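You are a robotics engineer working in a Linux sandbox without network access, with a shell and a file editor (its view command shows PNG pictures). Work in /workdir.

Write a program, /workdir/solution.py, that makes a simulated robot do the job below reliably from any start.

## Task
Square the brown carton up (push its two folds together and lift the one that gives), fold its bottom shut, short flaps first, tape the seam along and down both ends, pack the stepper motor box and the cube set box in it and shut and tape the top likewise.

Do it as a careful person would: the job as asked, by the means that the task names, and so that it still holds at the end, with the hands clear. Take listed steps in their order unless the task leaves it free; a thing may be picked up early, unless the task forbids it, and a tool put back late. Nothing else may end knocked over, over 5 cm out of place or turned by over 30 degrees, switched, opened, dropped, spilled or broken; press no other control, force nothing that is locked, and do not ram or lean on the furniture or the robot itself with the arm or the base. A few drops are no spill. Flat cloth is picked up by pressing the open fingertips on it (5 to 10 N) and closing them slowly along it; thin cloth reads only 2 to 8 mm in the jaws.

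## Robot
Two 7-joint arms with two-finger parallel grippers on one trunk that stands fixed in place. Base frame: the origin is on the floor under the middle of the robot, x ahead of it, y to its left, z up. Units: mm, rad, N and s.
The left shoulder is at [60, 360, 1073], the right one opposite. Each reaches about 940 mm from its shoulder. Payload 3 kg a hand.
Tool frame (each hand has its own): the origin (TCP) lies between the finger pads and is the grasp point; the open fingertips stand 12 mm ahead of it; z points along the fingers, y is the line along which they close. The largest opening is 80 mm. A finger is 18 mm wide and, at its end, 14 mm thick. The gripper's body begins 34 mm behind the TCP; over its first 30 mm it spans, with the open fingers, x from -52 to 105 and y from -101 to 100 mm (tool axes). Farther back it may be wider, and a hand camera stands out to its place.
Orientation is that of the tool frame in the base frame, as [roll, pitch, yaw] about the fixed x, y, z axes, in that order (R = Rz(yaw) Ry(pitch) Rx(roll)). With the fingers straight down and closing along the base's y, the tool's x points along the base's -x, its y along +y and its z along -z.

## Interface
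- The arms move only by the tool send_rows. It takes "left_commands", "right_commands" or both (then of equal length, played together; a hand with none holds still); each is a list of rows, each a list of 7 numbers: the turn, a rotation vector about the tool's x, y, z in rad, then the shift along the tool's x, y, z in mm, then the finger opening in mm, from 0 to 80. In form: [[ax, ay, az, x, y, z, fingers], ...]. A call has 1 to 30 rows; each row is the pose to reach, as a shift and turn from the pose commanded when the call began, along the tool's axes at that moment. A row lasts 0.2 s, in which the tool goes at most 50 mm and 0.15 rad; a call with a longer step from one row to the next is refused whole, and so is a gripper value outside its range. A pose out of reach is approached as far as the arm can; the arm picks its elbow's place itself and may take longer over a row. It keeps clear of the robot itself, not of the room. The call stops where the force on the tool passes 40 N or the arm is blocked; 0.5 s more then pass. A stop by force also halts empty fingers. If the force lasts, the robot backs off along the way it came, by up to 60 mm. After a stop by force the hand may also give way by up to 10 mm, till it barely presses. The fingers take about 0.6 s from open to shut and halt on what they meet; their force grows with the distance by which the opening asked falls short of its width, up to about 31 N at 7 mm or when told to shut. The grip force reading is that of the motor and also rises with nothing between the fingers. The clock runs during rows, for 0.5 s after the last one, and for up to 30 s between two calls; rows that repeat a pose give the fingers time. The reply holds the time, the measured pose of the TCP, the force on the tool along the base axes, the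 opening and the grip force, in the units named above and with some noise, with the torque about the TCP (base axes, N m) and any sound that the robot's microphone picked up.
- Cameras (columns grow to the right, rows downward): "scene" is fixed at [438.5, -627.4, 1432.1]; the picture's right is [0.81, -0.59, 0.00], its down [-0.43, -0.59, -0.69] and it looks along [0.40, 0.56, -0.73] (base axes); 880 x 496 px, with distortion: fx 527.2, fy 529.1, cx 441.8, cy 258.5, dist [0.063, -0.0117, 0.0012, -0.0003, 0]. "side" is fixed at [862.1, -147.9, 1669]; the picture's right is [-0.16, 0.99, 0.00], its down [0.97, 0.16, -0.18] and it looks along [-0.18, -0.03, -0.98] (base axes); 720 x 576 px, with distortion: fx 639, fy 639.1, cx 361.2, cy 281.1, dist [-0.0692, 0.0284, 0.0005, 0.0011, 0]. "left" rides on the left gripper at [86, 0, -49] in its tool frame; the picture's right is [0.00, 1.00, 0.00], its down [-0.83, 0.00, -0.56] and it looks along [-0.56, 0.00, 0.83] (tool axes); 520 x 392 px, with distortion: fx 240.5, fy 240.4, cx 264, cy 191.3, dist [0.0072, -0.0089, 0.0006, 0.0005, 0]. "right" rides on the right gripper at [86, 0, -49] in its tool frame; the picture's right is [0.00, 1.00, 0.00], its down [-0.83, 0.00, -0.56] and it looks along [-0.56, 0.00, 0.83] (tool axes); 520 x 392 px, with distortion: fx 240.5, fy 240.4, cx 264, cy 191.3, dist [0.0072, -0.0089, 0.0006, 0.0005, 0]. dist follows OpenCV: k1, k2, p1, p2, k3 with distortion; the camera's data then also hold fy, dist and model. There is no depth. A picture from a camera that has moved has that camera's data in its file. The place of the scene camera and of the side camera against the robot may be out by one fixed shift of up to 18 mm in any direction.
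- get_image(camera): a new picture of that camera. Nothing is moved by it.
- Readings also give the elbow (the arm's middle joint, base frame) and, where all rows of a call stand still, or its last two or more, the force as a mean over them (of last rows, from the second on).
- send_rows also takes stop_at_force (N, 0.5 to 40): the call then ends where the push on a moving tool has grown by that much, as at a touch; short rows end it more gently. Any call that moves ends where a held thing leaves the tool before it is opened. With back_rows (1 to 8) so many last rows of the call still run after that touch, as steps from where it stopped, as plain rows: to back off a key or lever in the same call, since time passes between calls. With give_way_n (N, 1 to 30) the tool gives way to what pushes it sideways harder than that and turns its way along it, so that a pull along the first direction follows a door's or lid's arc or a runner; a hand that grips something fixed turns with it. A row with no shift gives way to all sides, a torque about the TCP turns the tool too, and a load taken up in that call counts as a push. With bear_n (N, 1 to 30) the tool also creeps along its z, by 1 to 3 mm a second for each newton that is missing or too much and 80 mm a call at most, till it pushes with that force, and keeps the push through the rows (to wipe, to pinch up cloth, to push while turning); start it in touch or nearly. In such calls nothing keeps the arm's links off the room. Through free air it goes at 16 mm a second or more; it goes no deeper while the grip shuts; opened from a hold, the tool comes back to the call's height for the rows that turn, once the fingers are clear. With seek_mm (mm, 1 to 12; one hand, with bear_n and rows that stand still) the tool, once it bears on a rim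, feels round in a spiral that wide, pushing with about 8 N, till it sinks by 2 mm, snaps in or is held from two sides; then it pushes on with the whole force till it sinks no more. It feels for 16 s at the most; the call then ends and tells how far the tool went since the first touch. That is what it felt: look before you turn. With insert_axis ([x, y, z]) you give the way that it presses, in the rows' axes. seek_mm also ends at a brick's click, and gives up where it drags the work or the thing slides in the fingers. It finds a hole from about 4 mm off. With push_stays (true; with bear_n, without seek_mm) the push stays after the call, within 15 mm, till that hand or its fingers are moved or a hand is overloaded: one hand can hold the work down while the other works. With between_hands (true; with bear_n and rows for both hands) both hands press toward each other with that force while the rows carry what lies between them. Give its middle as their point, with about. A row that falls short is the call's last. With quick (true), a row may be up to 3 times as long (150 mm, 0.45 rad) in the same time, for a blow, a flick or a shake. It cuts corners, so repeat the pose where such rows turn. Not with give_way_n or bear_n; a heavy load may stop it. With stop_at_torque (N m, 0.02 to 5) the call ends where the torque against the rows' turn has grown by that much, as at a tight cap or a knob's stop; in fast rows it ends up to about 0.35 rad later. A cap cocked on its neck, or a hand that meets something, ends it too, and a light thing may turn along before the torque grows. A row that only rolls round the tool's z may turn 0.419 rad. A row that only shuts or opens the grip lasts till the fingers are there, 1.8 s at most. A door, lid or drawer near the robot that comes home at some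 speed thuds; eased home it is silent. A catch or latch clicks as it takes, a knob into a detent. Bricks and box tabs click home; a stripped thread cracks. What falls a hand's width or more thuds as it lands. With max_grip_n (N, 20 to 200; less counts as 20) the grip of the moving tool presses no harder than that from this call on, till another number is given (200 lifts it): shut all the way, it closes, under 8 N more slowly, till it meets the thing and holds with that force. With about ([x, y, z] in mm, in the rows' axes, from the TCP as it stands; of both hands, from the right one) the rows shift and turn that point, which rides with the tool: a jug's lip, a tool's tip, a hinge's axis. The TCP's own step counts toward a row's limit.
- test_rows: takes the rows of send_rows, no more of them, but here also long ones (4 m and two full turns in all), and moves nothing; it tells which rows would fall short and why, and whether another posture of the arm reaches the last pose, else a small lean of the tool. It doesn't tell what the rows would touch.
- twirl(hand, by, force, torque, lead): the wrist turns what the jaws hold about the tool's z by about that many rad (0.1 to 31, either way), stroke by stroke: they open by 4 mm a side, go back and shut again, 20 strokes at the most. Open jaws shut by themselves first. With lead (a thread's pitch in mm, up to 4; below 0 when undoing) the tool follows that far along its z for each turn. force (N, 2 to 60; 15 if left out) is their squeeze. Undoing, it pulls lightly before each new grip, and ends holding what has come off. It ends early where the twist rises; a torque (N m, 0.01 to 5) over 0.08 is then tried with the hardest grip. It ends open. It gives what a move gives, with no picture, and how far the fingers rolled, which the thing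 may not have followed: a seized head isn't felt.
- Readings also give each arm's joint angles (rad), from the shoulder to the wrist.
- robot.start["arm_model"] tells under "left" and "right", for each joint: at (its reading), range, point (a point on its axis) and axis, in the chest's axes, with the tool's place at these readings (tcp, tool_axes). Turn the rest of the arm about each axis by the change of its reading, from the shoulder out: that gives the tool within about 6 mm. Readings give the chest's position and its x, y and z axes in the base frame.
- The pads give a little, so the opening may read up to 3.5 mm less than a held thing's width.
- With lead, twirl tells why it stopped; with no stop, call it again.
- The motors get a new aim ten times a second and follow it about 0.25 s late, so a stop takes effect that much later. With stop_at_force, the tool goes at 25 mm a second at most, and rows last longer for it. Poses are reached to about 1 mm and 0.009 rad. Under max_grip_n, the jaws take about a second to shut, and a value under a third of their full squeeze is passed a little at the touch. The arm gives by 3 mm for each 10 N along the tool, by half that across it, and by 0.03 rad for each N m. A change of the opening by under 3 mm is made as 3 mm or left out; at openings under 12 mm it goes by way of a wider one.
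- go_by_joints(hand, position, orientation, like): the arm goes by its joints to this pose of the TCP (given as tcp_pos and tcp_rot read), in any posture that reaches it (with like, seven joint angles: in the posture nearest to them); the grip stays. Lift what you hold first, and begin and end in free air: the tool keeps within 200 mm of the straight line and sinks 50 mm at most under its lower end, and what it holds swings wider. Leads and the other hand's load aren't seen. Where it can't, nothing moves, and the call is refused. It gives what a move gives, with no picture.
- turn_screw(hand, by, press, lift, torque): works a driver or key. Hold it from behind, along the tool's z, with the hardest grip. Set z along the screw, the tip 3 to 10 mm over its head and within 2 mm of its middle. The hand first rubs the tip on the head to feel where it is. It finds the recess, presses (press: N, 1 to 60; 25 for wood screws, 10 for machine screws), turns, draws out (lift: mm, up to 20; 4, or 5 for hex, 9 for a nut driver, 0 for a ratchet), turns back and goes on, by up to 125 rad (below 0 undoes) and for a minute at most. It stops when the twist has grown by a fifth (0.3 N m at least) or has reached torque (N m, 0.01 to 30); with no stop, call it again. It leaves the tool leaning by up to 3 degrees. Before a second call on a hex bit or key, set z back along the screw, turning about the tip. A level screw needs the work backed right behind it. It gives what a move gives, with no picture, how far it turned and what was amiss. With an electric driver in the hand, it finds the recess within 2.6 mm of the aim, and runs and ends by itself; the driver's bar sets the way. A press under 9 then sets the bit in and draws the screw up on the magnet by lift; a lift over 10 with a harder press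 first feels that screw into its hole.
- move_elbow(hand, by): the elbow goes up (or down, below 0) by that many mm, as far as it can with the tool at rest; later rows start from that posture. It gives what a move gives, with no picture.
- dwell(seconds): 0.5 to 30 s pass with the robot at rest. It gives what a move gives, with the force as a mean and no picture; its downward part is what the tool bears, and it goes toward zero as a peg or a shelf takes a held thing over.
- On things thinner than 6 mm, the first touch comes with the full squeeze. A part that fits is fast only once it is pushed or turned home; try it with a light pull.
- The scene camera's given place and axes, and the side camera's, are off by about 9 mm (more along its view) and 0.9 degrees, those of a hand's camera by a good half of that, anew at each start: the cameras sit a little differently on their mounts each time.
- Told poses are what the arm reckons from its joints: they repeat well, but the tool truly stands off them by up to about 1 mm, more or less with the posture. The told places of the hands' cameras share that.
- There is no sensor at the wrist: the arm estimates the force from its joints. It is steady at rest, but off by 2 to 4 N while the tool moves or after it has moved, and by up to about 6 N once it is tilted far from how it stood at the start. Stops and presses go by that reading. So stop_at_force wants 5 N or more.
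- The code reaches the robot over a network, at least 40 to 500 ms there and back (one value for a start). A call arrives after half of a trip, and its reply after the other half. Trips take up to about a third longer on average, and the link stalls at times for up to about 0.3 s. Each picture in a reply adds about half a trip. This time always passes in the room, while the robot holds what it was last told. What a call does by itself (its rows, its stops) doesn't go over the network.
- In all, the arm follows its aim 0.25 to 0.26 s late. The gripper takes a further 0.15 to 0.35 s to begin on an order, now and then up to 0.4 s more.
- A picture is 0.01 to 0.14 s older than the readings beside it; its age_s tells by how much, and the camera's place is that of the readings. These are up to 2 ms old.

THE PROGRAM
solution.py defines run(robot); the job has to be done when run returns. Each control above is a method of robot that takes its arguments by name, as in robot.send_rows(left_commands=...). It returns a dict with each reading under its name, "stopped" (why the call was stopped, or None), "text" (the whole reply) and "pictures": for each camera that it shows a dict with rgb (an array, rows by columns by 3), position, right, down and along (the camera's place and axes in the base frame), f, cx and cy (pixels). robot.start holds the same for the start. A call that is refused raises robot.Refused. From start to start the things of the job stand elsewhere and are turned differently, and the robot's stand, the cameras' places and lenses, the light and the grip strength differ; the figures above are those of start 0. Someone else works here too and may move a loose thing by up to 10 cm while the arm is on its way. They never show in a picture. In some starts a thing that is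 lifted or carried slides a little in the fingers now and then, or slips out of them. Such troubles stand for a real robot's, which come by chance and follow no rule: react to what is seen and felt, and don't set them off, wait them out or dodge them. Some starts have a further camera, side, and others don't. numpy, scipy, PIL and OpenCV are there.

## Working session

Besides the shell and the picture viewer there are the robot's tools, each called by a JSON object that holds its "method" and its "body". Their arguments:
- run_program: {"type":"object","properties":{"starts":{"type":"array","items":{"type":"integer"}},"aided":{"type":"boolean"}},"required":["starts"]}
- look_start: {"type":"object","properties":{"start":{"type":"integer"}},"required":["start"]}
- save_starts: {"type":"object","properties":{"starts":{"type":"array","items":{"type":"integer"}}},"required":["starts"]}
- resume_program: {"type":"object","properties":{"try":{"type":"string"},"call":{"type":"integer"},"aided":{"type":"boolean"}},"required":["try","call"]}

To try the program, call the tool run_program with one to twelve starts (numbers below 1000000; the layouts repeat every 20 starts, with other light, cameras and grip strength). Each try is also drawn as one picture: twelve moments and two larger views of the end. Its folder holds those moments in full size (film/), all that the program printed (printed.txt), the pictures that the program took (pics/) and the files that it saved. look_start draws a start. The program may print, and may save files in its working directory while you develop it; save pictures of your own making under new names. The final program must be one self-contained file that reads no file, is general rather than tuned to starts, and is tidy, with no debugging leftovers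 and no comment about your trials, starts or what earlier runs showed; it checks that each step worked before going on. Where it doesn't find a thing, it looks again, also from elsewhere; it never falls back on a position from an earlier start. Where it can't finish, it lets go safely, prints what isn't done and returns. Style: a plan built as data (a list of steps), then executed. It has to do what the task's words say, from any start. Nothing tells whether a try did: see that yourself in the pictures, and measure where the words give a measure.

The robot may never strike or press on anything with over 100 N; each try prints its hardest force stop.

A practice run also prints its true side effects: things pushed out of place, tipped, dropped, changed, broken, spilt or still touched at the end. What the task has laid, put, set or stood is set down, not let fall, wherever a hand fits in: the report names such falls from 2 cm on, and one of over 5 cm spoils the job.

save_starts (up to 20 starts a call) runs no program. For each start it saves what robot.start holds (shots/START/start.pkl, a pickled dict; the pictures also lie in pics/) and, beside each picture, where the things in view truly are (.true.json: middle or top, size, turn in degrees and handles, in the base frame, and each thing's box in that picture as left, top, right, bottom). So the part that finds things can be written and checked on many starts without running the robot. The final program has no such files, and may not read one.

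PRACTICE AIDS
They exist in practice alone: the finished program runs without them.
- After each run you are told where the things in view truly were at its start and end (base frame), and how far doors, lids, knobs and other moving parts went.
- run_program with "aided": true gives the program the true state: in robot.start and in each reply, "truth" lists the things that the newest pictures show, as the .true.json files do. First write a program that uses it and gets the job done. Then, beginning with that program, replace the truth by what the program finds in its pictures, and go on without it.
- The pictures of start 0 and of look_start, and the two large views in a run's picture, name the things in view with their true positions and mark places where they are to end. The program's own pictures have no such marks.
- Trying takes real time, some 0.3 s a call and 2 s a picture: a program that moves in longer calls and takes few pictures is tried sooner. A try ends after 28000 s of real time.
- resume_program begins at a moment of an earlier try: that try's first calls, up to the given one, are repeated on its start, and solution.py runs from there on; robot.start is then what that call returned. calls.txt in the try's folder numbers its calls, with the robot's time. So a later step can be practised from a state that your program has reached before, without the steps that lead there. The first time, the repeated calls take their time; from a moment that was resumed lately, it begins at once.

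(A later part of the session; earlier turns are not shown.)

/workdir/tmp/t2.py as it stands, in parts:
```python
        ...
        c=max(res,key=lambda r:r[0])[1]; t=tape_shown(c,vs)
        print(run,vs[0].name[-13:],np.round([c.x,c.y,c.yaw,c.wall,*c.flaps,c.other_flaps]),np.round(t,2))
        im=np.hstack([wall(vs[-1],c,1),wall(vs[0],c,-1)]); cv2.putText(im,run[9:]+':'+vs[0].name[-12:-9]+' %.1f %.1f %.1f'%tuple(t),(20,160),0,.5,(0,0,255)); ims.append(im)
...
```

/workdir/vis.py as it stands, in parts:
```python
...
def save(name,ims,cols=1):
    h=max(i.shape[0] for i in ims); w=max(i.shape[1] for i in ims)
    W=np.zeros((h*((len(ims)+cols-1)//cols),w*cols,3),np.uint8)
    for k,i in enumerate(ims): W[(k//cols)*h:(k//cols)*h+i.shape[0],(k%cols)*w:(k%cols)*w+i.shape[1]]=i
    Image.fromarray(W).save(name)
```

{"method": "run_program", "body": {"starts": [91,96,108,109,110,111,112,113,114,115,116,117]}}

```text
start 91: the program ran to its end; ended at 1019 s after 507 calls; force stops 0; side effects: none; picture: runs/072_start91/film.png
truly, at the start (base frame, mm): brown carton middle [728.0, -37.0, 742.0], turned -101.0 degrees; stepper motor box middle [777.0, 125.0, 765.0], turned 148.0 degrees; brown carton inside top [689.0, -29.0, 813.0], turned -101.0 degrees; cube set box middle [738.0, 232.0, 755.0], turned -112.0 degrees; brown carton back bottom flap middle [621.0, -158.0, 751.0], turned to 0.0 degrees (shut 90.0, open 0.0); brown carton right bottom flap middle [619.0, -189.0, 744.0], turned to -0.0 degrees (shut 90.0, open 0.0); brown carton back wall middle [701.0, -174.0, 751.0], turned to 178.0 degrees (shut 90.0, open 0.0); brown carton right wall middle [695.0, -204.0, 744.0], turned to 2.0 degrees (shut 90.0, open 0.0); brown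 carton front bottom flap middle [648.0, -21.0, 742.0], turned to 0.0 degrees (shut 90.0, open 0.0); brown carton left bottom flap middle [658.0, 8.0, 748.0], turned to 0.0 degrees (shut 90.0, open 0.0); brown carton right top flap middle [771.0, -219.0, 744.0], turned to -0.0 degrees (shut 90.0, open 0.0); brown carton back top flap middle [780.0, -190.0, 751.0], turned to 0.0 degrees (shut 90.0, open 0.0); brown carton left wall middle [734.0, -8.0, 748.0], turned to 2.0 degrees (shut 90.0, open 0.0); red tape gun middle [739.0, -426.0, 769.0], turned 11.0 degrees
truly, at the end (base frame, mm): brown carton middle [697.0, 1.0, 787.0], turned -10.0 degrees; stepper motor box middle [648.0, -69.0, 772.0], turned 169.0 degrees; brown carton inside top [684.0, -69.0, 748.0], turned -10.0 degrees; cube set box middle [721.0, -88.0, 762.0], turned 168.0 degrees; brown carton back top flap middle [684.0, -106.0, 833.0], turned to 89.6 degrees (shut 90.0, open 0.0); brown carton back wall middle [677.0, -141.0, 787.0], turned to 92.7 degrees (shut 90.0, open 0.0); brown carton left top flap middle [622.0, -57.0, 829.0], turned to 90.0 degrees (shut 90.0, open 0.0); red tape gun middle [746.0, -424.0, 769.0], turned 11.0 degrees; brown carton left wall middle [587.0, -52.0, 787.0], turned to 87.3 degrees (shut 90.0, open 0.0)
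truly, parts that move: brown carton back bottom flap turns from 90 (shut) to 0 (open) degrees: 0 at the start, -50.8 to 90.5 on the way, 90 at the end; brown carton right bottom flap turns from 90 (shut) to 0 (open) degrees: -0 at the start, -0 to 157.6 on the way, 89.7 at the end; brown carton back wall turns from 90 (shut) to 0 (open) degrees: 178 at the start, 45 to 178 on the way, 92.7 at the end; brown carton right wall turns from 90 (shut) to 0 (open) degrees: 2 at the start, 2 to 135 on the way, 87.3 at the end; brown carton front bottom flap turns from 90 (shut) to 0 (open) degrees: 0 at the start, -51.1 to 90.5 on the way, 90 at the end; brown carton left bottom flap turns from 90 (shut) to 0 (open) degrees: 0 at the start, 0 to 156.8 on the way, 89.7 at the end; brown carton right top flap turns from 90 (shut) to 0 (open) degrees: -0 at the start, -0 to 120.5 on the way, 90 at the end; brown carton back top flap turns from 90 (shut) to 0 (open) degrees: 0 at the start, -72.9 to 91.2 on the way, 89.6 at the end
The carton is packed, shut and taped.

start 96: the program ran to its end; ended at 1018 s after 507 calls; force stops 0; side effects: none; picture: runs/072_start96/film.png
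truly, at the start (base frame, mm): brown carton middle [710.0, -251.0, 742.0], turned -114.0 degrees; stepper motor box middle [708.0, 118.0, 765.0], turned 153.0 degrees; brown carton inside top [674.0, -235.0, 813.0], turned -114.0 degrees; cube set box middle [814.0, -73.0, 755.0], turned 6.0 degrees; brown carton back bottom flap middle [578.0, -345.0, 751.0], turned to 0.0 degrees (shut 90.0, open 0.0); brown carton right bottom flap middle [570.0, -374.0, 744.0], turned to -0.0 degrees (shut 90.0, open 0.0); brown carton back wall middle [652.0, -378.0, 751.0], turned to 178.0 degrees (shut 90.0, open 0.0); brown carton right wall middle [640.0, -406.0, 744.0], turned to 2.0 degrees (shut 90.0, open 0.0); brown carton front bottom flap middle [636.0, -217.0, 742.0], turned to 0.0 degrees (shut 90.0, open 0.0); brown carton left bottom flap middle [652.0, -192.0, 748.0], turned to 0.0 degrees (shut 90.0, open 0.0); brown carton back top flap middle [727.0, -412.0, 751.0], turned to 0.0 degrees (shut 90.0, open 0.0); brown carton right top flap middle [710.0, -438.0, 744.0], turned to -0.0 degrees (shut 90.0, open 0.0); brown carton left wall middle [723.0, -224.0, 748.0], turned to 2.0 degrees (shut 90.0, open 0.0)
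truly, at the end (base frame, mm): brown carton middle [698.0, 1.0, 787.0], turned -11.0 degrees; stepper motor box middle [647.0, -67.0, 772.0], turned 170.0 degrees; brown carton inside top [684.0, -70.0, 748.0], turned -11.0 degrees; cube set box middle [730.0, -83.0, 762.0], turned -10.0 degrees; brown carton back top flap middle [684.0, -107.0, 833.0], turned to 90.1 degrees (shut 90.0, open 0.0); brown carton back wall middle [677.0, -142.0, 787.0], turned to 92.7 degrees (shut 90.0, open 0.0); brown carton left top flap middle [623.0, -57.0, 829.0], turned to 90.0 degrees (shut 90.0, open 0.0); brown carton left wall middle [587.0, -52.0, 787.0], turned to 87.3 degrees (shut 90.0, open 0.0)
truly, parts that move: brown carton back bottom flap turns from 90 (shut) to 0 (open) degrees: 0 at the start, -51.5 to 90.5 on the way, 90 at the end; brown carton right bottom flap turns from 90 (shut) to 0 (open) degrees: -0 at the start, -0 to 157.7 on the way, 89.7 at the end; brown carton back wall turns from 90 (shut) to 0 (open) degrees: 178 at the start, 45 to 178 on the way, 92.7 at the end; brown carton right wall turns from 90 (shut) to 0 (open) degrees: 2 at the start, 2 to 135 on the way, 87.3 at the end; brown carton front bottom flap turns from 90 (shut) to 0 (open) degrees: 0 at the start, -53.1 to 90.4 on the way, 90 at the end; brown carton left bottom flap turns from 90 (shut) to 0 (open) degrees: 0 at the start, 0 to 152.9 on the way, 89.7 at the end; brown carton back top flap turns from 90 (shut) to 0 (open) degrees: 0 at the start, -69.5 to 91.3 on the way, 90.1 at the end; brown carton right top flap turns from 90 (shut) to 0 (open) degrees: -0 at the start, -0 to 125.1 on the way, 90 at the end
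The carton is packed, shut and taped.

start 108: the program ran to its end; ended at 1228 s after 565 calls; force stops 0; side effects: none; picture: runs/072_start108/film.png
truly, at the start (base frame, mm): brown carton middle [721.0, -157.0, 742.0], turned 119.0 degrees; stepper motor box middle [889.0, 99.0, 765.0], turned 68.0 degrees; brown carton inside top [755.0, -138.0, 813.0], turned 119.0 degrees; cube set box middle [817.0, 210.0, 755.0], turned -45.0 degrees; brown carton back top flap middle [581.0, -75.0, 751.0], turned to 0.0 degrees (shut 90.0, open 0.0); brown carton front top flap middle [650.0, -197.0, 742.0], turned to 0.0 degrees (shut 90.0, open 0.0); brown carton left top flap middle [668.0, -221.0, 748.0], turned to 0.0 degrees (shut 90.0, open 0.0); brown carton right top flap middle [570.0, -46.0, 744.0], turned to -0.0 degrees (shut 90.0, open 0.0); brown carton back wall middle [652.0, -35.0, 751.0], turned to 178.0 degrees (shut 90.0, open 0.0); brown carton left wall middle [735.0, -183.0, 748.0], turned to 2.0 degrees (shut 90.0, open 0.0); brown carton right wall middle [638.0, -9.0, 744.0], turned to 2.0 degrees (shut 90.0, open 0.0); brown carton left bottom flap middle [803.0, -146.0, 748.0], turned to 0.0 degrees (shut 90.0, open 0.0); brown carton back bottom flap middle [723.0, 5.0, 751.0], turned to 0.0 degrees (shut 90.0, open 0.0); brown carton front bottom flap middle [792.0, -117.0, 742.0], turned to 0.0 degrees (shut 90.0, open 0.0); brown carton right bottom flap middle [705.0, 29.0, 744.0], turned to -0.0 degrees (shut 90.0, open 0.0); red tape gun middle [760.0, -493.0, 769.0], turned 22.0 degrees
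truly, at the end (base frame, mm): brown carton middle [698.0, 1.0, 787.0], turned -10.0 degrees; stepper motor box middle [649.0, -66.0, 772.0], turned -11.0 degrees; brown carton inside top [685.0, -69.0, 748.0], turned -10.0 degrees; cube set box middle [727.0, -81.0, 762.0], turned 170.0 degrees; brown carton back top flap middle [683.0, -106.0, 833.0], turned to 90.1 degrees (shut 90.0, open 0.0); brown carton back wall middle [677.0, -141.0, 787.0], turned to 91.8 degrees (shut 90.0, open 0.0); brown carton left top flap middle [622.0, -57.0, 829.0], turned to 90.0 degrees (shut 90.0, open 0.0); brown carton left wall middle [587.0, -52.0, 787.0], turned to 88.2 degrees (shut 90.0, open 0.0); red tape gun middle [760.0, -493.0, 769.0], turned 22.0 degrees
truly, parts that move: brown carton back top flap turns from 90 (shut) to 0 (open) degrees: 0 at the start, -69.4 to 91.4 on the way, 90.1 at the end; brown carton front top flap turns from 90 (shut) to 0 (open) degrees: 0 at the start, -64.4 to 90.3 on the way, 90.3 at the end; brown carton left top flap turns from 90 (shut) to 0 (open) degrees: 0 at the start, 0 to 115.6 on the way, 90 at the end; brown carton right top flap turns from 90 (shut) to 0 (open) degrees: -0 at the start, -0 to 119.2 on the way, 90 at the end; brown carton back wall turns from 90 (shut) to 0 (open) degrees: 178 at the start, 45 to 178 on the way, 91.8 at the end; brown carton left wall turns from 90 (shut) to 0 (open) degrees: 2 at the start, 2 to 135 on the way, 88.2 at the end; brown carton right wall turns from 90 (shut) to 0 (open) degrees: 2 at the start, 2 to 135 on the way, 88.2 at the end; brown carton left bottom flap turns from 90 (shut) to 0 (open) degrees: 0 at the start, 0 to 156.3 on the way, 89.7 at the end
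Trouble (tape the bottom): the tape gun has slid in the jaws.
Trouble (putting the gun down): stopped in row 26 (right hand): the held thing left the tool.
The carton is packed, shut and taped.

start 109: the program ran to its end; ended at 1017 s after 512 calls; force stops 0; side effects: none; picture: runs/072_start109/film.png
truly, at the start (base frame, mm): brown carton middle [685.0, -207.0, 742.0], turned -76.0 degrees; stepper motor box middle [628.0, -1.0, 765.0], turned 151.0 degrees; brown carton inside top [646.0, -216.0, 813.0], turned -76.0 degrees; cube set box middle [816.0, 277.0, 755.0], turned -24.0 degrees; brown carton back bottom flap middle [639.0, -362.0, 751.0], turned to 0.0 degrees (shut 90.0, open 0.0); brown carton front bottom flap middle [606.0, -226.0, 742.0], turned to 0.0 degrees (shut 90.0, open 0.0); brown carton left bottom flap middle [602.0, -196.0, 748.0], turned to 0.0 degrees (shut 90.0, open 0.0); brown carton right bottom flap middle [650.0, -390.0, 744.0], turned to -0.0 degrees (shut 90.0, open 0.0); brown carton back wall middle [718.0, -343.0, 751.0], turned to 178.0 degrees (shut 90.0, open 0.0); brown carton left wall middle [677.0, -177.0, 748.0], turned to 2.0 degrees (shut 90.0, open 0.0); brown carton back top flap middle [797.0, -323.0, 751.0], turned to 0.0 degrees (shut 90.0, open 0.0); brown carton left top flap middle [753.0, -159.0, 748.0], turned to 0.0 degrees (shut 90.0, open 0.0); brown carton front top flap middle [764.0, -187.0, 742.0], turned to 0.0 degrees (shut 90.0, open 0.0)
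truly, at the end (base frame, mm): brown carton middle [689.0, 10.0, 787.0], turned -13.0 degrees; stepper motor box middle [640.0, -54.0, 772.0], turned -13.0 degrees; brown carton inside top [673.0, -60.0, 748.0], turned -13.0 degrees; cube set box middle [714.0, -74.0, 762.0], turned 167.0 degrees; brown carton back top flap middle [672.0, -97.0, 833.0], turned to 90.1 degrees (shut 90.0, open 0.0); brown carton back wall middle [664.0, -132.0, 787.0], turned to 92.7 degrees (shut 90.0, open 0.0); brown carton left top flap middle [612.0, -45.0, 829.0], turned to 90.0 degrees (shut 90.0, open 0.0); brown carton left wall middle [577.0, -39.0, 787.0], turned to 87.3 degrees (shut 90.0, open 0.0); brown carton right top flap middle [741.0, -77.0, 829.0], turned to 90.0 degrees (shut 90.0, open 0.0)
truly, parts that move: brown carton back bottom flap turns from 90 (shut) to 0 (open) degrees: 0 at the start, -52.7 to 90.5 on the way, 90 at the end; brown carton front bottom flap turns from 90 (shut) to 0 (open) degrees: 0 at the start, -54.4 to 90.5 on the way, 90 at the end; brown carton left bottom flap turns from 90 (shut) to 0 (open) degrees: 0 at the start, 0 to 155.6 on the way, 89.7 at the end; brown carton right bottom flap turns from 90 (shut) to 0 (open) degrees: -0 at the start, -0 to 157.7 on the way, 89.7 at the end; brown carton back wall turns from 90 (shut) to 0 (open) degrees: 178 at the start, 45 to 178 on the way, 92.7 at the end; brown carton left wall turns from 90 (shut) to 0 (open) degrees: 2 at the start, 2 to 135 on the way, 87.3 at the end; brown carton back top flap turns from 90 (shut) to 0 (open) degrees: 0 at the start, -68.9 to 91.3 on the way, 90.1 at the end; brown carton left top flap turns from 90 (shut) to 0 (open) degrees: 0 at the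 start, 0 to 113.9 on the way, 90 at the end
Trouble (pack the cube set box): the grip on the cube set box is bad.
The carton is packed, shut and taped.

start 110: the program ran to its end; ended at 1359 s after 561 calls; force stops 0; side effects: none; picture: runs/072_start110/film.png
truly, at the start (base frame, mm): brown carton middle [744.0, -112.0, 742.0], turned -119.0 degrees; stepper motor box middle [759.0, 202.0, 765.0], turned 37.0 degrees; brown carton inside top [710.0, -93.0, 813.0], turned -119.0 degrees; cube set box middle [782.0, 96.0, 755.0], turned 37.0 degrees; brown carton back bottom flap middle [605.0, -195.0, 751.0], turned to 0.0 degrees (shut 90.0, open 0.0); brown carton right bottom flap middle [594.0, -223.0, 744.0], turned to -0.0 degrees (shut 90.0, open 0.0); brown carton back wall middle [676.0, -234.0, 751.0], turned to 178.0 degrees (shut 90.0, open 0.0); brown carton front bottom flap middle [673.0, -73.0, 742.0], turned to 0.0 degrees (shut 90.0, open 0.0); brown carton left bottom flap middle [692.0, -48.0, 748.0], turned to 0.0 degrees (shut 90.0, open 0.0); brown carton back top flap middle [747.0, -274.0, 751.0], turned to 0.0 degrees (shut 90.0, open 0.0); brown carton left wall middle [759.0, -86.0, 748.0], turned to 2.0 degrees (shut 90.0, open 0.0); brown carton front top flap middle [815.0, -152.0, 742.0], turned to 0.0 degrees (shut 90.0, open 0.0); brown carton left top flap middle [827.0, -124.0, 748.0], turned to 0.0 degrees (shut 90.0, open 0.0)
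truly, at the end (base frame, mm): brown carton middle [690.0, 12.0, 787.0], turned -12.0 degrees; stepper motor box middle [640.0, -56.0, 772.0], turned 168.0 degrees; brown carton inside top [675.0, -58.0, 748.0], turned -12.0 degrees; cube set box middle [715.0, -77.0, 762.0], turned -15.0 degrees; brown carton back top flap middle [673.0, -95.0, 833.0], turned to 90.0 degrees (shut 90.0, open 0.0); brown carton back wall middle [666.0, -130.0, 787.0], turned to 92.5 degrees (shut 90.0, open 0.0); brown carton left top flap middle [613.0, -43.0, 829.0], turned to 90.0 degrees (shut 90.0, open 0.0); brown carton left wall middle [578.0, -38.0, 787.0], turned to 87.5 degrees (shut 90.0, open 0.0)
truly, parts that move: brown carton back bottom flap turns from 90 (shut) to 0 (open) degrees: 0 at the start, -52.6 to 90.5 on the way, 90 at the end; brown carton right bottom flap turns from 90 (shut) to 0 (open) degrees: -0 at the start, -0 to 157.5 on the way, 89.7 at the end; brown carton back wall turns from 90 (shut) to 0 (open) degrees: 178 at the start, 45 to 178 on the way, 92.5 at the end; brown carton front bottom flap turns from 90 (shut) to 0 (open) degrees: 0 at the start, -52.2 to 90.5 on the way, 90 at the end; brown carton left bottom flap turns from 90 (shut) to 0 (open) degrees: 0 at the start, 0 to 156.6 on the way, 89.7 at the end; brown carton back top flap turns from 90 (shut) to 0 (open) degrees: 0 at the start, -71.5 to 91.3 on the way, 90 at the end; brown carton left wall turns from 90 (shut) to 0 (open) degrees: 2 at the start, 2 to 135 on the way, 87.5 at the end; brown carton front top flap turns from 90 (shut) to 0 (open) degrees: 0 at the start, -61.7 to 90.4 on the way, 90.3 at the end
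Trouble (tape the top): the tape has not been cut.
The carton is packed, shut and taped.

start 111: the program ran to its end; ended at 1150 s after 539 calls; force stops 0; side effects: none; picture: runs/072_start111/film.png
truly, at the start (base frame, mm): brown carton middle [728.0, -37.0, 742.0], turned -101.0 degrees; stepper motor box middle [777.0, 125.0, 765.0], turned 148.0 degrees; brown carton inside top [689.0, -29.0, 813.0], turned -101.0 degrees; cube set box middle [738.0, 232.0, 755.0], turned -112.0 degrees; brown carton back bottom flap middle [621.0, -158.0, 751.0], turned to 0.0 degrees (shut 90.0, open 0.0); brown carton right bottom flap middle [619.0, -189.0, 744.0], turned to -0.0 degrees (shut 90.0, open 0.0); brown carton back wall middle [701.0, -174.0, 751.0], turned to 178.0 degrees (shut 90.0, open 0.0); brown carton right wall middle [695.0, -204.0, 744.0], turned to 2.0 degrees (shut 90.0, open 0.0); brown carton front bottom flap middle [648.0, -21.0, 742.0], turned to 0.0 degrees (shut 90.0, open 0.0); brown carton left bottom flap middle [658.0, 8.0, 748.0], turned to 0.0 degrees (shut 90.0, open 0.0); brown carton back top flap middle [780.0, -190.0, 751.0], turned to 0.0 degrees (shut 90.0, open 0.0); brown carton right top flap middle [771.0, -219.0, 744.0], turned to -0.0 degrees (shut 90.0, open 0.0); brown carton left wall middle [734.0, -8.0, 748.0], turned to 2.0 degrees (shut 90.0, open 0.0); brown carton front top flap middle [808.0, -53.0, 742.0], turned to 0.0 degrees (shut 90.0, open 0.0); brown carton left top flap middle [810.0, -23.0, 748.0], turned to 0.0 degrees (shut 90.0, open 0.0); red tape gun middle [739.0, -426.0, 769.0], turned 11.0 degrees
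truly, at the end (base frame, mm): brown carton middle [696.0, 2.0, 787.0], turned -10.0 degrees; stepper motor box middle [650.0, -67.0, 772.0], turned -10.0 degrees; brown carton inside top [683.0, -69.0, 748.0], turned -10.0 degrees; cube set box middle [725.0, -83.0, 762.0], turned 171.0 degrees; brown carton back top flap middle [683.0, -106.0, 833.0], turned to 90.1 degrees (shut 90.0, open 0.0); brown carton back wall middle [677.0, -141.0, 787.0], turned to 92.7 degrees (shut 90.0, open 0.0); brown carton left top flap middle [621.0, -56.0, 829.0], turned to 90.0 degrees (shut 90.0, open 0.0); red tape gun middle [743.0, -426.0, 769.0], turned 10.0 degrees; brown carton left wall middle [586.0, -52.0, 787.0], turned to 87.3 degrees (shut 90.0, open 0.0)
truly, parts that move: brown carton back bottom flap turns from 90 (shut) to 0 (open) degrees: 0 at the start, -53.7 to 90.5 on the way, 90 at the end; brown carton right bottom flap turns from 90 (shut) to 0 (open) degrees: -0 at the start, -0 to 158 on the way, 89.7 at the end; brown carton back wall turns from 90 (shut) to 0 (open) degrees: 178 at the start, 45 to 178 on the way, 92.7 at the end; brown carton right wall turns from 90 (shut) to 0 (open) degrees: 2 at the start, 2 to 135 on the way, 87.3 at the end; brown carton front bottom flap turns from 90 (shut) to 0 (open) degrees: 0 at the start, -51.9 to 90.4 on the way, 90 at the end; brown carton left bottom flap turns from 90 (shut) to 0 (open) degrees: 0 at the start, 0 to 154.6 on the way, 89.7 at the end; brown carton back top flap turns from 90 (shut) to 0 (open) degrees: 0 at the start, -72.1 to 91.2 on the way, 90.1 at the end; brown carton right top flap turns from 90 (shut) to 0 (open) degrees: -0 at the start, -0 to 120.9 on the way, 90 at the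 end
Trouble (move the boxes out of the way): the stepper motor box is not where it was.
Trouble (putting the gun down): stopped in row 12 (right hand): the held thing left the tool.
The carton is packed, shut and taped.

start 112: the program ran to its end; ended at 1347 s after 653 calls; force stops 2, the hardest at 51 N; side effects: none; picture: runs/072_start112/film.png
truly, at the start (base frame, mm): brown carton middle [686.0, -72.0, 742.0], turned -63.0 degrees; stepper motor box middle [896.0, -38.0, 765.0], turned -93.0 degrees; brown carton inside top [650.0, -89.0, 813.0], turned -63.0 degrees; cube set box middle [822.0, 106.0, 755.0], turned 92.0 degrees; brown carton back bottom flap middle [677.0, -233.0, 751.0], turned to 0.0 degrees (shut 90.0, open 0.0); brown carton right bottom flap middle [694.0, -258.0, 744.0], turned to -0.0 degrees (shut 90.0, open 0.0); brown carton front bottom flap middle [613.0, -108.0, 742.0], turned to 0.0 degrees (shut 90.0, open 0.0); brown carton back wall middle [749.0, -196.0, 751.0], turned to 178.0 degrees (shut 90.0, open 0.0); brown carton left bottom flap middle [603.0, -80.0, 748.0], turned to 0.0 degrees (shut 90.0, open 0.0); brown carton right wall middle [763.0, -223.0, 744.0], turned to 2.0 degrees (shut 90.0, open 0.0); brown carton left wall middle [672.0, -45.0, 748.0], turned to 2.0 degrees (shut 90.0, open 0.0); brown carton back top flap middle [822.0, -159.0, 751.0], turned to 0.0 degrees (shut 90.0, open 0.0); brown carton right top flap middle [832.0, -188.0, 744.0], turned to -0.0 degrees (shut 90.0, open 0.0); brown carton front top flap middle [758.0, -35.0, 742.0], turned to 0.0 degrees (shut 90.0, open 0.0); brown carton left top flap middle [741.0, -10.0, 748.0], turned to 0.0 degrees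 (shut 90.0, open 0.0); red tape gun middle [807.0, -503.0, 769.0], turned 3.0 degrees
truly, at the end (base frame, mm): brown carton middle [692.0, 11.0, 787.0], turned -12.0 degrees; stepper motor box middle [643.0, -56.0, 772.0], turned 168.0 degrees; brown carton inside top [677.0, -59.0, 748.0], turned -12.0 degrees; cube set box middle [718.0, -75.0, 762.0], turned 170.0 degrees; brown carton back top flap middle [676.0, -96.0, 833.0], turned to 90.1 degrees (shut 90.0, open 0.0); brown carton back wall middle [669.0, -131.0, 787.0], turned to 92.6 degrees (shut 90.0, open 0.0); brown carton left top flap middle [616.0, -45.0, 829.0], turned to 90.0 degrees (shut 90.0, open 0.0); brown carton left wall middle [581.0, -40.0, 787.0], turned to 87.4 degrees (shut 90.0, open 0.0)
truly, parts that move: brown carton back bottom flap turns from 90 (shut) to 0 (open) degrees: 0 at the start, -52.3 to 90.5 on the way, 90 at the end; brown carton right bottom flap turns from 90 (shut) to 0 (open) degrees: -0 at the start, -0 to 157.3 on the way, 89.7 at the end; brown carton front bottom flap turns from 90 (shut) to 0 (open) degrees: 0 at the start, -53.9 to 90.5 on the way, 90 at the end; brown carton back wall turns from 90 (shut) to 0 (open) degrees: 178 at the start, 45 to 178 on the way, 92.6 at the end; brown carton left bottom flap turns from 90 (shut) to 0 (open) degrees: 0 at the start, 0 to 155.9 on the way, 89.7 at the end; brown carton right wall turns from 90 (shut) to 0 (open) degrees: 2 at the start, 2 to 135 on the way, 87.4 at the end; brown carton left wall turns from 90 (shut) to 0 (open) degrees: 2 at the start, 2 to 135 on the way, 87.4 at the end; brown carton back top flap turns from 90 (shut) to 0 (open) degrees: 0 at the start, -70.7 to 91.3 on the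 way, 90.1 at the end
Trouble (move the boxes out of the way): stopped in row 8 (right hand): the held thing left the tool.
Trouble (square the carton): stopped in row 26 (left hand): the force on the tool passed its limit at 40 N (the readings are from after the stop).
Trouble (square the carton): stopped in row 17 (left hand): the force on the tool passed its limit at 51 N (the readings are from after the stop).
Trouble (tape the top): the tape has not been cut.
The carton is packed, shut and taped.

start 113: the program ran to its end; ended at 988 s after 504 calls; force stops 0; side effects: none; picture: runs/072_start113/film.png
truly, at the start (base frame, mm): brown carton middle [782.0, -232.0, 742.0], turned -112.0 degrees; stepper motor box middle [784.0, 151.0, 765.0], turned 9.0 degrees; brown carton inside top [745.0, -217.0, 813.0], turned -112.0 degrees; cube set box middle [754.0, 25.0, 755.0], turned -82.0 degrees; brown carton back bottom flap middle [654.0, -331.0, 751.0], turned to 0.0 degrees (shut 90.0, open 0.0); brown carton back wall middle [730.0, -362.0, 751.0], turned to 178.0 degrees (shut 90.0, open 0.0); brown carton front bottom flap middle [706.0, -201.0, 742.0], turned to 0.0 degrees (shut 90.0, open 0.0); brown carton left bottom flap middle [721.0, -175.0, 748.0], turned to 0.0 degrees (shut 90.0, open 0.0); brown carton left wall middle [793.0, -204.0, 748.0], turned to 2.0 degrees (shut 90.0, open 0.0); brown carton back top flap middle [805.0, -392.0, 751.0], turned to 0.0 degrees (shut 90.0, open 0.0); brown carton front top flap middle [857.0, -262.0, 742.0], turned to 0.0 degrees (shut 90.0, open 0.0); brown carton left top flap middle [865.0, -233.0, 748.0], turned to 0.0 degrees (shut 90.0, open 0.0)
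truly, at the end (base frame, mm): brown carton middle [696.0, 2.0, 787.0], turned -10.0 degrees; stepper motor box middle [648.0, -69.0, 772.0], turned 170.0 degrees; brown carton inside top [683.0, -69.0, 748.0], turned -10.0 degrees; cube set box middle [725.0, -85.0, 762.0], turned 170.0 degrees; brown carton back top flap middle [683.0, -105.0, 833.0], turned to 90.1 degrees (shut 90.0, open 0.0); brown carton back wall middle [677.0, -140.0, 787.0], turned to 92.7 degrees (shut 90.0, open 0.0); brown carton left top flap middle [622.0, -56.0, 829.0], turned to 89.9 degrees (shut 90.0, open 0.0); brown carton left wall middle [586.0, -51.0, 787.0], turned to 87.3 degrees (shut 90.0, open 0.0)
truly, parts that move: brown carton back bottom flap turns from 90 (shut) to 0 (open) degrees: 0 at the start, -52.8 to 90.5 on the way, 90 at the end; brown carton back wall turns from 90 (shut) to 0 (open) degrees: 178 at the start, 45 to 178 on the way, 92.7 at the end; brown carton front bottom flap turns from 90 (shut) to 0 (open) degrees: 0 at the start, -51.5 to 90.4 on the way, 90 at the end; brown carton left bottom flap turns from 90 (shut) to 0 (open) degrees: 0 at the start, 0 to 154.8 on the way, 89.7 at the end; brown carton left wall turns from 90 (shut) to 0 (open) degrees: 2 at the start, 2 to 135 on the way, 87.3 at the end; brown carton back top flap turns from 90 (shut) to 0 (open) degrees: 0 at the start, -71.6 to 91.2 on the way, 90.1 at the end; brown carton front top flap turns from 90 (shut) to 0 (open) degrees: 0 at the start, -60.8 to 90.3 on the way, 90.3 at the end; brown carton left top flap turns from 90 (shut) to 0 (open) degrees: 0 at the start, 0 to 115.6 on the way, 89.9 at the end
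The carton is packed, shut and taped.

start 114: the program ran to its end; ended at 1028 s after 510 calls; force stops 0; side effects: none; picture: runs/072_start114/film.png
truly, at the start (base frame, mm): brown carton middle [755.0, -320.0, 742.0], turned -83.0 degrees; stepper motor box middle [873.0, -94.0, 765.0], turned -151.0 degrees; brown carton inside top [715.0, -325.0, 813.0], turned -83.0 degrees; cube set box middle [748.0, -68.0, 755.0], turned 29.0 degrees; brown carton left bottom flap middle [674.0, -300.0, 748.0], turned to 0.0 degrees (shut 90.0, open 0.0); brown carton front bottom flap middle [674.0, -331.0, 742.0], turned to 0.0 degrees (shut 90.0, open 0.0); brown carton back bottom flap middle [691.0, -469.0, 751.0], turned to 0.0 degrees (shut 90.0, open 0.0); brown carton right bottom flap middle [699.0, -499.0, 744.0], turned to -0.0 degrees (shut 90.0, open 0.0)
truly, at the end (base frame, mm): brown carton middle [697.0, 2.0, 787.0], turned -10.0 degrees; stepper motor box middle [650.0, -65.0, 772.0], turned 169.0 degrees; brown carton inside top [684.0, -69.0, 748.0], turned -10.0 degrees; cube set box middle [724.0, -83.0, 762.0], turned -11.0 degrees; brown carton back top flap middle [683.0, -106.0, 833.0], turned to 90.1 degrees (shut 90.0, open 0.0); brown carton back wall middle [677.0, -141.0, 787.0], turned to 92.6 degrees (shut 90.0, open 0.0); brown carton left top flap middle [622.0, -56.0, 829.0], turned to 90.0 degrees (shut 90.0, open 0.0); brown carton left wall middle [587.0, -51.0, 787.0], turned to 87.4 degrees (shut 90.0, open 0.0)
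truly, parts that move: brown carton left bottom flap turns from 90 (shut) to 0 (open) degrees: 0 at the start, 0 to 154.5 on the way, 89.7 at the end; brown carton front bottom flap turns from 90 (shut) to 0 (open) degrees: 0 at the start, -54.4 to 90.4 on the way, 90 at the end; brown carton back bottom flap turns from 90 (shut) to 0 (open) degrees: 0 at the start, -51.2 to 90.5 on the way, 90 at the end; brown carton right bottom flap turns from 90 (shut) to 0 (open) degrees: -0 at the start, -0 to 157.4 on the way, 89.7 at the end; brown carton left wall turns from 90 (shut) to 0 (open) degrees: 2 at the start, 2 to 135 on the way, 87.4 at the end; brown carton back wall turns from 90 (shut) to 0 (open) degrees: 178 at the start, 45 to 178 on the way, 92.6 at the end; brown carton back top flap turns from 90 (shut) to 0 (open) degrees: 0 at the start, -68.9 to 91.2 on the way, 90.1 at the end; brown carton front top flap turns from 90 (shut) to 0 (open) degrees: 0 at the start, -64.8 to 90.3 on the way, 90.3 at the end
The carton is packed, shut and taped.

start 115: the program ran to its end; ended at 1291 s after 598 calls; force stops 0; side effects: none; picture: runs/072_start115/film.png
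truly, at the start (base frame, mm): brown carton middle [693.0, -51.0, 742.0], turned -97.0 degrees; stepper motor box middle [727.0, 267.0, 765.0], turned -92.0 degrees; brown carton inside top [653.0, -46.0, 813.0], turned -97.0 degrees; cube set box middle [880.0, 78.0, 755.0], turned 52.0 degrees; brown carton back bottom flap middle [595.0, -180.0, 751.0], turned to 0.0 degrees (shut 90.0, open 0.0); brown carton back wall middle [676.0, -190.0, 751.0], turned to 178.0 degrees (shut 90.0, open 0.0); brown carton back top flap middle [756.0, -200.0, 751.0], turned to 0.0 degrees (shut 90.0, open 0.0); brown carton front bottom flap middle [612.0, -41.0, 742.0], turned to 0.0 degrees (shut 90.0, open 0.0); brown carton left bottom flap middle [619.0, -12.0, 748.0], turned to 0.0 degrees (shut 90.0, open 0.0); brown carton left wall middle [696.0, -21.0, 748.0], turned to 2.0 degrees (shut 90.0, open 0.0); brown carton front top flap middle [773.0, -61.0, 742.0], turned to 0.0 degrees (shut 90.0, open 0.0); brown carton left top flap middle [773.0, -31.0, 748.0], turned to 0.0 degrees (shut 90.0, open 0.0)
truly, at the end (base frame, mm): brown carton middle [696.0, 1.0, 787.0], turned -10.0 degrees; stepper motor box middle [647.0, -71.0, 772.0], turned -11.0 degrees; brown carton inside top [683.0, -70.0, 748.0], turned -10.0 degrees; cube set box middle [724.0, -82.0, 762.0], turned -10.0 degrees; brown carton back top flap middle [683.0, -106.0, 833.0], turned to 90.1 degrees (shut 90.0, open 0.0); brown carton back wall middle [676.0, -141.0, 787.0], turned to 92.6 degrees (shut 90.0, open 0.0); brown carton left top flap middle [621.0, -57.0, 829.0], turned to 90.0 degrees (shut 90.0, open 0.0); brown carton left wall middle [586.0, -52.0, 787.0], turned to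 87.4 degrees (shut 90.0, open 0.0)
truly, parts that move: brown carton back bottom flap turns from 90 (shut) to 0 (open) degrees: 0 at the start, -51.7 to 90.5 on the way, 90 at the end; brown carton back wall turns from 90 (shut) to 0 (open) degrees: 178 at the start, 45 to 178 on the way, 92.6 at the end; brown carton back top flap turns from 90 (shut) to 0 (open) degrees: 0 at the start, -71.8 to 91.2 on the way, 90.1 at the end; brown carton front bottom flap turns from 90 (shut) to 0 (open) degrees: 0 at the start, -52.9 to 90.5 on the way, 90 at the end; brown carton left bottom flap turns from 90 (shut) to 0 (open) degrees: 0 at the start, 0 to 155.7 on the way, 89.7 at the end; brown carton left wall turns from 90 (shut) to 0 (open) degrees: 2 at the start, 2 to 135 on the way, 87.4 at the end; brown carton front top flap turns from 90 (shut) to 0 (open) degrees: 0 at the start, -61.3 to 90.3 on the way, 90.3 at the end; brown carton left top flap turns from 90 (shut) to 0 (open) degrees: 0 at the start, 0 to 115.6 on the way, 90 at the end
Trouble (move the boxes out of the way): the stepper motor box is not where it was.
Trouble (tape the bottom): the tape gun has slid in the jaws.
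Trouble (pack the cube set box): stopped in row 15 (left hand): the held thing left the tool.
The carton is packed, shut and taped.

start 116: the program ran to its end; ended at 1097 s after 499 calls; force stops 0; side effects: none; picture: runs/072_start116/film.png
truly, at the start (base frame, mm): brown carton middle [711.0, -251.0, 742.0], turned -114.0 degrees; stepper motor box middle [708.0, 118.0, 765.0], turned 153.0 degrees; brown carton inside top [675.0, -234.0, 813.0], turned -114.0 degrees; cube set box middle [814.0, -72.0, 755.0], turned 6.0 degrees; brown carton back bottom flap middle [579.0, -344.0, 751.0], turned to 0.0 degrees (shut 90.0, open 0.0); brown carton right bottom flap middle [570.0, -373.0, 744.0], turned to -0.0 degrees (shut 90.0, open 0.0); brown carton right wall middle [640.0, -406.0, 744.0], turned to 2.0 degrees (shut 90.0, open 0.0); brown carton back wall middle [653.0, -378.0, 751.0], turned to 178.0 degrees (shut 90.0, open 0.0); brown carton front bottom flap middle [637.0, -217.0, 742.0], turned to 0.0 degrees (shut 90.0, open 0.0); brown carton left bottom flap middle [653.0, -191.0, 748.0], turned to 0.0 degrees (shut 90.0, open 0.0); brown carton right top flap middle [711.0, -438.0, 744.0], turned to -0.0 degrees (shut 90.0, open 0.0); brown carton back top flap middle [727.0, -412.0, 751.0], turned to 0.0 degrees (shut 90.0, open 0.0); brown carton left wall middle [723.0, -223.0, 748.0], turned to 2.0 degrees (shut 90.0, open 0.0)
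truly, at the end (base frame, mm): brown carton middle [699.0, 1.0, 787.0], turned -10.0 degrees; stepper motor box middle [645.0, -68.0, 772.0], turned 170.0 degrees; brown carton inside top [686.0, -70.0, 748.0], turned -10.0 degrees; cube set box middle [724.0, -86.0, 762.0], turned -7.0 degrees; brown carton back top flap middle [686.0, -107.0, 833.0], turned to 90.1 degrees (shut 90.0, open 0.0); brown carton back wall middle [679.0, -142.0, 787.0], turned to 92.6 degrees (shut 90.0, open 0.0); brown carton left top flap middle [624.0, -57.0, 829.0], turned to 90.0 degrees (shut 90.0, open 0.0); brown carton left wall middle [589.0, -52.0, 787.0], turned to 87.4 degrees (shut 90.0, open 0.0)
truly, parts that move: brown carton back bottom flap turns from 90 (shut) to 0 (open) degrees: 0 at the start, -53.7 to 90.5 on the way, 90 at the end; brown carton right bottom flap turns from 90 (shut) to 0 (open) degrees: -0 at the start, -0 to 158 on the way, 89.7 at the end; brown carton right wall turns from 90 (shut) to 0 (open) degrees: 2 at the start, 2 to 135 on the way, 87.4 at the end; brown carton back wall turns from 90 (shut) to 0 (open) degrees: 178 at the start, 45 to 178 on the way, 92.6 at the end; brown carton front bottom flap turns from 90 (shut) to 0 (open) degrees: 0 at the start, -52.2 to 90.4 on the way, 90 at the end; brown carton left bottom flap turns from 90 (shut) to 0 (open) degrees: 0 at the start, 0 to 154.8 on the way, 89.7 at the end; brown carton right top flap turns from 90 (shut) to 0 (open) degrees: -0 at the start, -0 to 118.7 on the way, 90 at the end; brown carton back top flap turns from 90 (shut) to 0 (open) degrees: 0 at the start, -73.8 to 91.1 on the way, 90.1 at the end
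The carton is packed, shut and taped.

start 117: the program ran to its end; ended at 1045 s after 496 calls; force stops 0; side effects: none; picture: runs/072_start117/film.png
truly, at the start (base frame, mm): brown carton middle [668.0, -117.0, 742.0], turned -62.0 degrees; stepper motor box middle [823.0, 43.0, 765.0], turned -159.0 degrees; brown carton inside top [633.0, -135.0, 813.0], turned -62.0 degrees; cube set box middle [777.0, 191.0, 755.0], turned 139.0 degrees; brown carton back bottom flap middle [661.0, -278.0, 751.0], turned to 0.0 degrees (shut 90.0, open 0.0); brown carton front bottom flap middle [596.0, -154.0, 742.0], turned to 0.0 degrees (shut 90.0, open 0.0); brown carton left bottom flap middle [585.0, -126.0, 748.0], turned to 0.0 degrees (shut 90.0, open 0.0); brown carton back wall middle [733.0, -240.0, 751.0], turned to 178.0 degrees (shut 90.0, open 0.0); brown carton left wall middle [654.0, -90.0, 748.0], turned to 2.0 degrees (shut 90.0, open 0.0); brown carton back top flap middle [805.0, -203.0, 751.0], turned to 0.0 degrees (shut 90.0, open 0.0); brown carton left top flap middle [723.0, -54.0, 748.0], turned to 0.0 degrees (shut 90.0, open 0.0); brown carton front top flap middle [740.0, -79.0, 742.0], turned to 0.0 degrees (shut 90.0, open 0.0)
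truly, at the end (base frame, mm): brown carton middle [696.0, 1.0, 787.0], turned -10.0 degrees; stepper motor box middle [648.0, -68.0, 772.0], turned 170.0 degrees; brown carton inside top [684.0, -70.0, 748.0], turned -10.0 degrees; cube set box middle [726.0, -83.0, 762.0], turned -10.0 degrees; brown carton back top flap middle [683.0, -106.0, 833.0], turned to 90.1 degrees (shut 90.0, open 0.0); brown carton back wall middle [677.0, -141.0, 787.0], turned to 92.7 degrees (shut 90.0, open 0.0); brown carton left top flap middle [622.0, -57.0, 829.0], turned to 90.0 degrees (shut 90.0, open 0.0); brown carton left wall middle [587.0, -52.0, 787.0], turned to 87.3 degrees (shut 90.0, open 0.0); brown carton right top flap middle [752.0, -83.0, 829.0], turned to 90.0 degrees (shut 90.0, open 0.0)
truly, parts that move: brown carton back bottom flap turns from 90 (shut) to 0 (open) degrees: 0 at the start, -53 to 90.5 on the way, 90 at the end; brown carton front bottom flap turns from 90 (shut) to 0 (open) degrees: 0 at the start, -54 to 90.4 on the way, 90 at the end; brown carton left bottom flap turns from 90 (shut) to 0 (open) degrees: 0 at the start, 0 to 155 on the way, 89.7 at the end; brown carton back wall turns from 90 (shut) to 0 (open) degrees: 178 at the start, 45 to 178 on the way, 92.7 at the end; brown carton left wall turns from 90 (shut) to 0 (open) degrees: 2 at the start, 2 to 135 on the way, 87.3 at the end; brown carton back top flap turns from 90 (shut) to 0 (open) degrees: 0 at the start, -71.5 to 91.2 on the way, 90.1 at the end; brown carton left top flap turns from 90 (shut) to 0 (open) degrees: 0 at the start, 0 to 115.6 on the way, 90 at the end; brown carton front top flap turns from 90 (shut) to 0 (open) degrees: 0 at the start, -63.4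 to 90.3 on the way, 90.3 at the end
The carton is packed, shut and taped.
```

```bash
cd /workdir; for d in runs/072_*; do echo "$d: $(tr '\n' '|' < $d/printed.txt | cut -c1-600)"; done
```

```text
runs/072_start108: Trouble (tape the bottom): the tape gun has slid in the jaws.|Trouble (putting the gun down): stopped in row 26 (right hand): the held thing left the tool.|The carton is packed, shut and taped.|
runs/072_start109: Trouble (pack the cube set box): the grip on the cube set box is bad.|The carton is packed, shut and taped.|
runs/072_start110: Trouble (tape the top): the tape has not been cut.|The carton is packed, shut and taped.|
runs/072_start111: Trouble (move the boxes out of the way): the stepper motor box is not where it was.|Trouble (putting the gun down): stopped in row 12 (right hand): the held thing left the tool.|The carton is packed, shut and taped.|
runs/072_start112: Trouble (move the boxes out of the way): stopped in row 8 (right hand): the held thing left the tool.|Trouble (square the carton): stopped in row 26 (left hand): the force on the tool passed its limit at 40 N (the readings are from after the stop).|Trouble (square the carton): stopped in row 17 (left hand): the force on the tool passed its limit at 51 N (the readings are from after the stop).|Trouble (tape the top): the tape has not been cut.|The carton is packed, shut and taped.|
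runs/072_start113: The carton is packed, shut and taped.|
runs/072_start114: The carton is packed, shut and taped.|
runs/072_start115: Trouble (move the boxes out of the way): the stepper motor box is not where it was.|Trouble (tape the bottom): the tape gun has slid in the jaws.|Trouble (pack the cube set box): stopped in row 15 (left hand): the held thing left the tool.|The carton is packed, shut and taped.|
runs/072_start116: The carton is packed, shut and taped.|
runs/072_start117: The carton is packed, shut and taped.|
runs/072_start91: The carton is packed, shut and taped.|
runs/072_start96: The carton is packed, shut and taped.|
```

```bash
cd /workdir; sed -i 's/^        print(run,vs\[0\].name\[-13:\],np.round/        if t[1]<0.5 and t[0]<0.05: continue\n&/' tmp/t2.py; timeout 300 python tmp/t2.py 072_start91 072_start96 072_start108 072_start109 072_start110 072_start111 072_start112 072_start113 072_start114 072_start115 072_start116 072_start117
python - <<'E'
import glob,numpy as np,cv2
from PIL import Image
ims=[]
for s in (91,96,*range(108,118)):
    fs=sorted(glob.glob(f'/workdir/runs/072_start{s}/pics/*t.png'),key=lambda f:int(f.split('/')[-1].split('_')[0]))[-2:]
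    for f in fs:
        im=np.array(Image.open(f).convert('RGB'))[20:340,60:460].copy(); cv2.putText(im,str(s),(5,25),0,.8,(0,0,255),2); ims.append(cv2.resize(im,None,fx=.75,fy=.75,interpolation=cv2.INTER_AREA))
Image.fromarray(np.vstack([np.hstack(ims[k:k+6]) for k in range(0,24,6)])).save('/workdir/tmp/ends.png')
E
```

```text
072_start91 /306_left.png [685. -70. -11.  89.  85.  83.  90.  82.   0.] [1. 1. 1.]
072_start91 /555_left.png [687. -70. -10.  92.  83.  92.  89.  94.  90.] [1. 1. 1.]
072_start96 /312_left.png [685. -70. -10.  87.  86.  83.  84.  91.   0.] [1. 1. 1.]
072_start96 /554_left.png [687. -70. -10.  92.  83.  91.  85.  94.  90.] [1. 1. 1.]
072_start108 /274_left.png [685. -69. -11.  89.  53.  94.  53.  91.   0.] [0.   0.98 0.  ]
072_start108 /375_left.png [686. -69. -10.  89.  85.  83.  86.  91.   0.] [1. 1. 1.]
072_start108 /616_left.png [687. -70. -10.  92.  85.  93.  88.  93.  90.] [1. 1. 1.]
072_start109 /307_left.png [685. -70. -10.  89.  84.  90.  91.  91.   0.] [1. 1. 1.]
072_start109 /560_left.png [677. -60. -12.  92.  84.  84.  90.  94.  90.] [1. 1. 1.]
072_start110 /303_left.png [686. -71. -10.  88.  85.  84.  86.  92.   0.] [1. 1. 1.]
072_start110 /528_left.png [677. -59. -12.  92.  51.  91.  54.  91.  90.] [1.  1.  0.2]
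072_start110 /611_left.png [678. -59. -12.  92.  84.  92.  85.  94.  90.] [1. 1. 1.]
072_start111 /346_left.png [687. -70. -11.  88.  85.  83.  89.  83.   0.] [1. 1. 1.]
072_start111 /590_left.png [687. -70. -10.  92.  84.  93.  90.  94.  90.] [1. 1. 1.]
072_start112 /395_left.png [686. -68. -10.  88.  89.  89.  90.  83.   0.] [1. 1. 1.]
072_start112 /627_left.png [679. -60. -11.  92.  88.  91.  90.  93.  90.] [1.   0.08 0.5 ]
072_start112 /708_left.png [681. -60. -11.  92.  84.  84.  87.  92.  90.] [1. 1. 1.]
072_start113 /312_left.png [686. -71. -10.  88.  85.  81.  85.  91.   0.] [1. 1. 1.]
072_start113 /551_left.png [687. -70. -10.  92.  84.  92.  87.  93.  90.] [1. 1. 1.]
072_start114 /319_left.png [685. -69. -10.  88.  84.  82.  84.  83.   0.] [1. 1. 1.]
072_start114 /559_left.png [688. -69. -10.  92.  83.  81.  84.  92.  90.] [1. 1. 1.]
072_start115 /293_left.png [683. -71. -11.  88.  53.  91.  53.  94.   0.] [0.   0.98 0.  ]
072_start115 /386_left.png [684. -70. -10.  88.  85.  84.  84.  91.   0.] [1. 1. 1.]
072_start115 /653_left.png [687. -70. -10.  92.  84.  83.  88.  92.  90.] [1. 1. 1.]
072_start116 /305_left.png [685. -71. -10.  87.  85.  83.  85.  92.   0.] [1. 1. 1.]
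072_start116 /547_left.png [688. -71. -10.  91.  83.  91.  84.  93.  90.] [1. 1. 1.]
072_start117 /300_left.png [686. -70. -10.  89.  85.  84.  90.  83.   0.] [1. 1. 1.]
072_start117 /543_left.png [687. -71. -10.  92.  84.  83.  86.  84.  90.] [1. 1. 1.]
```

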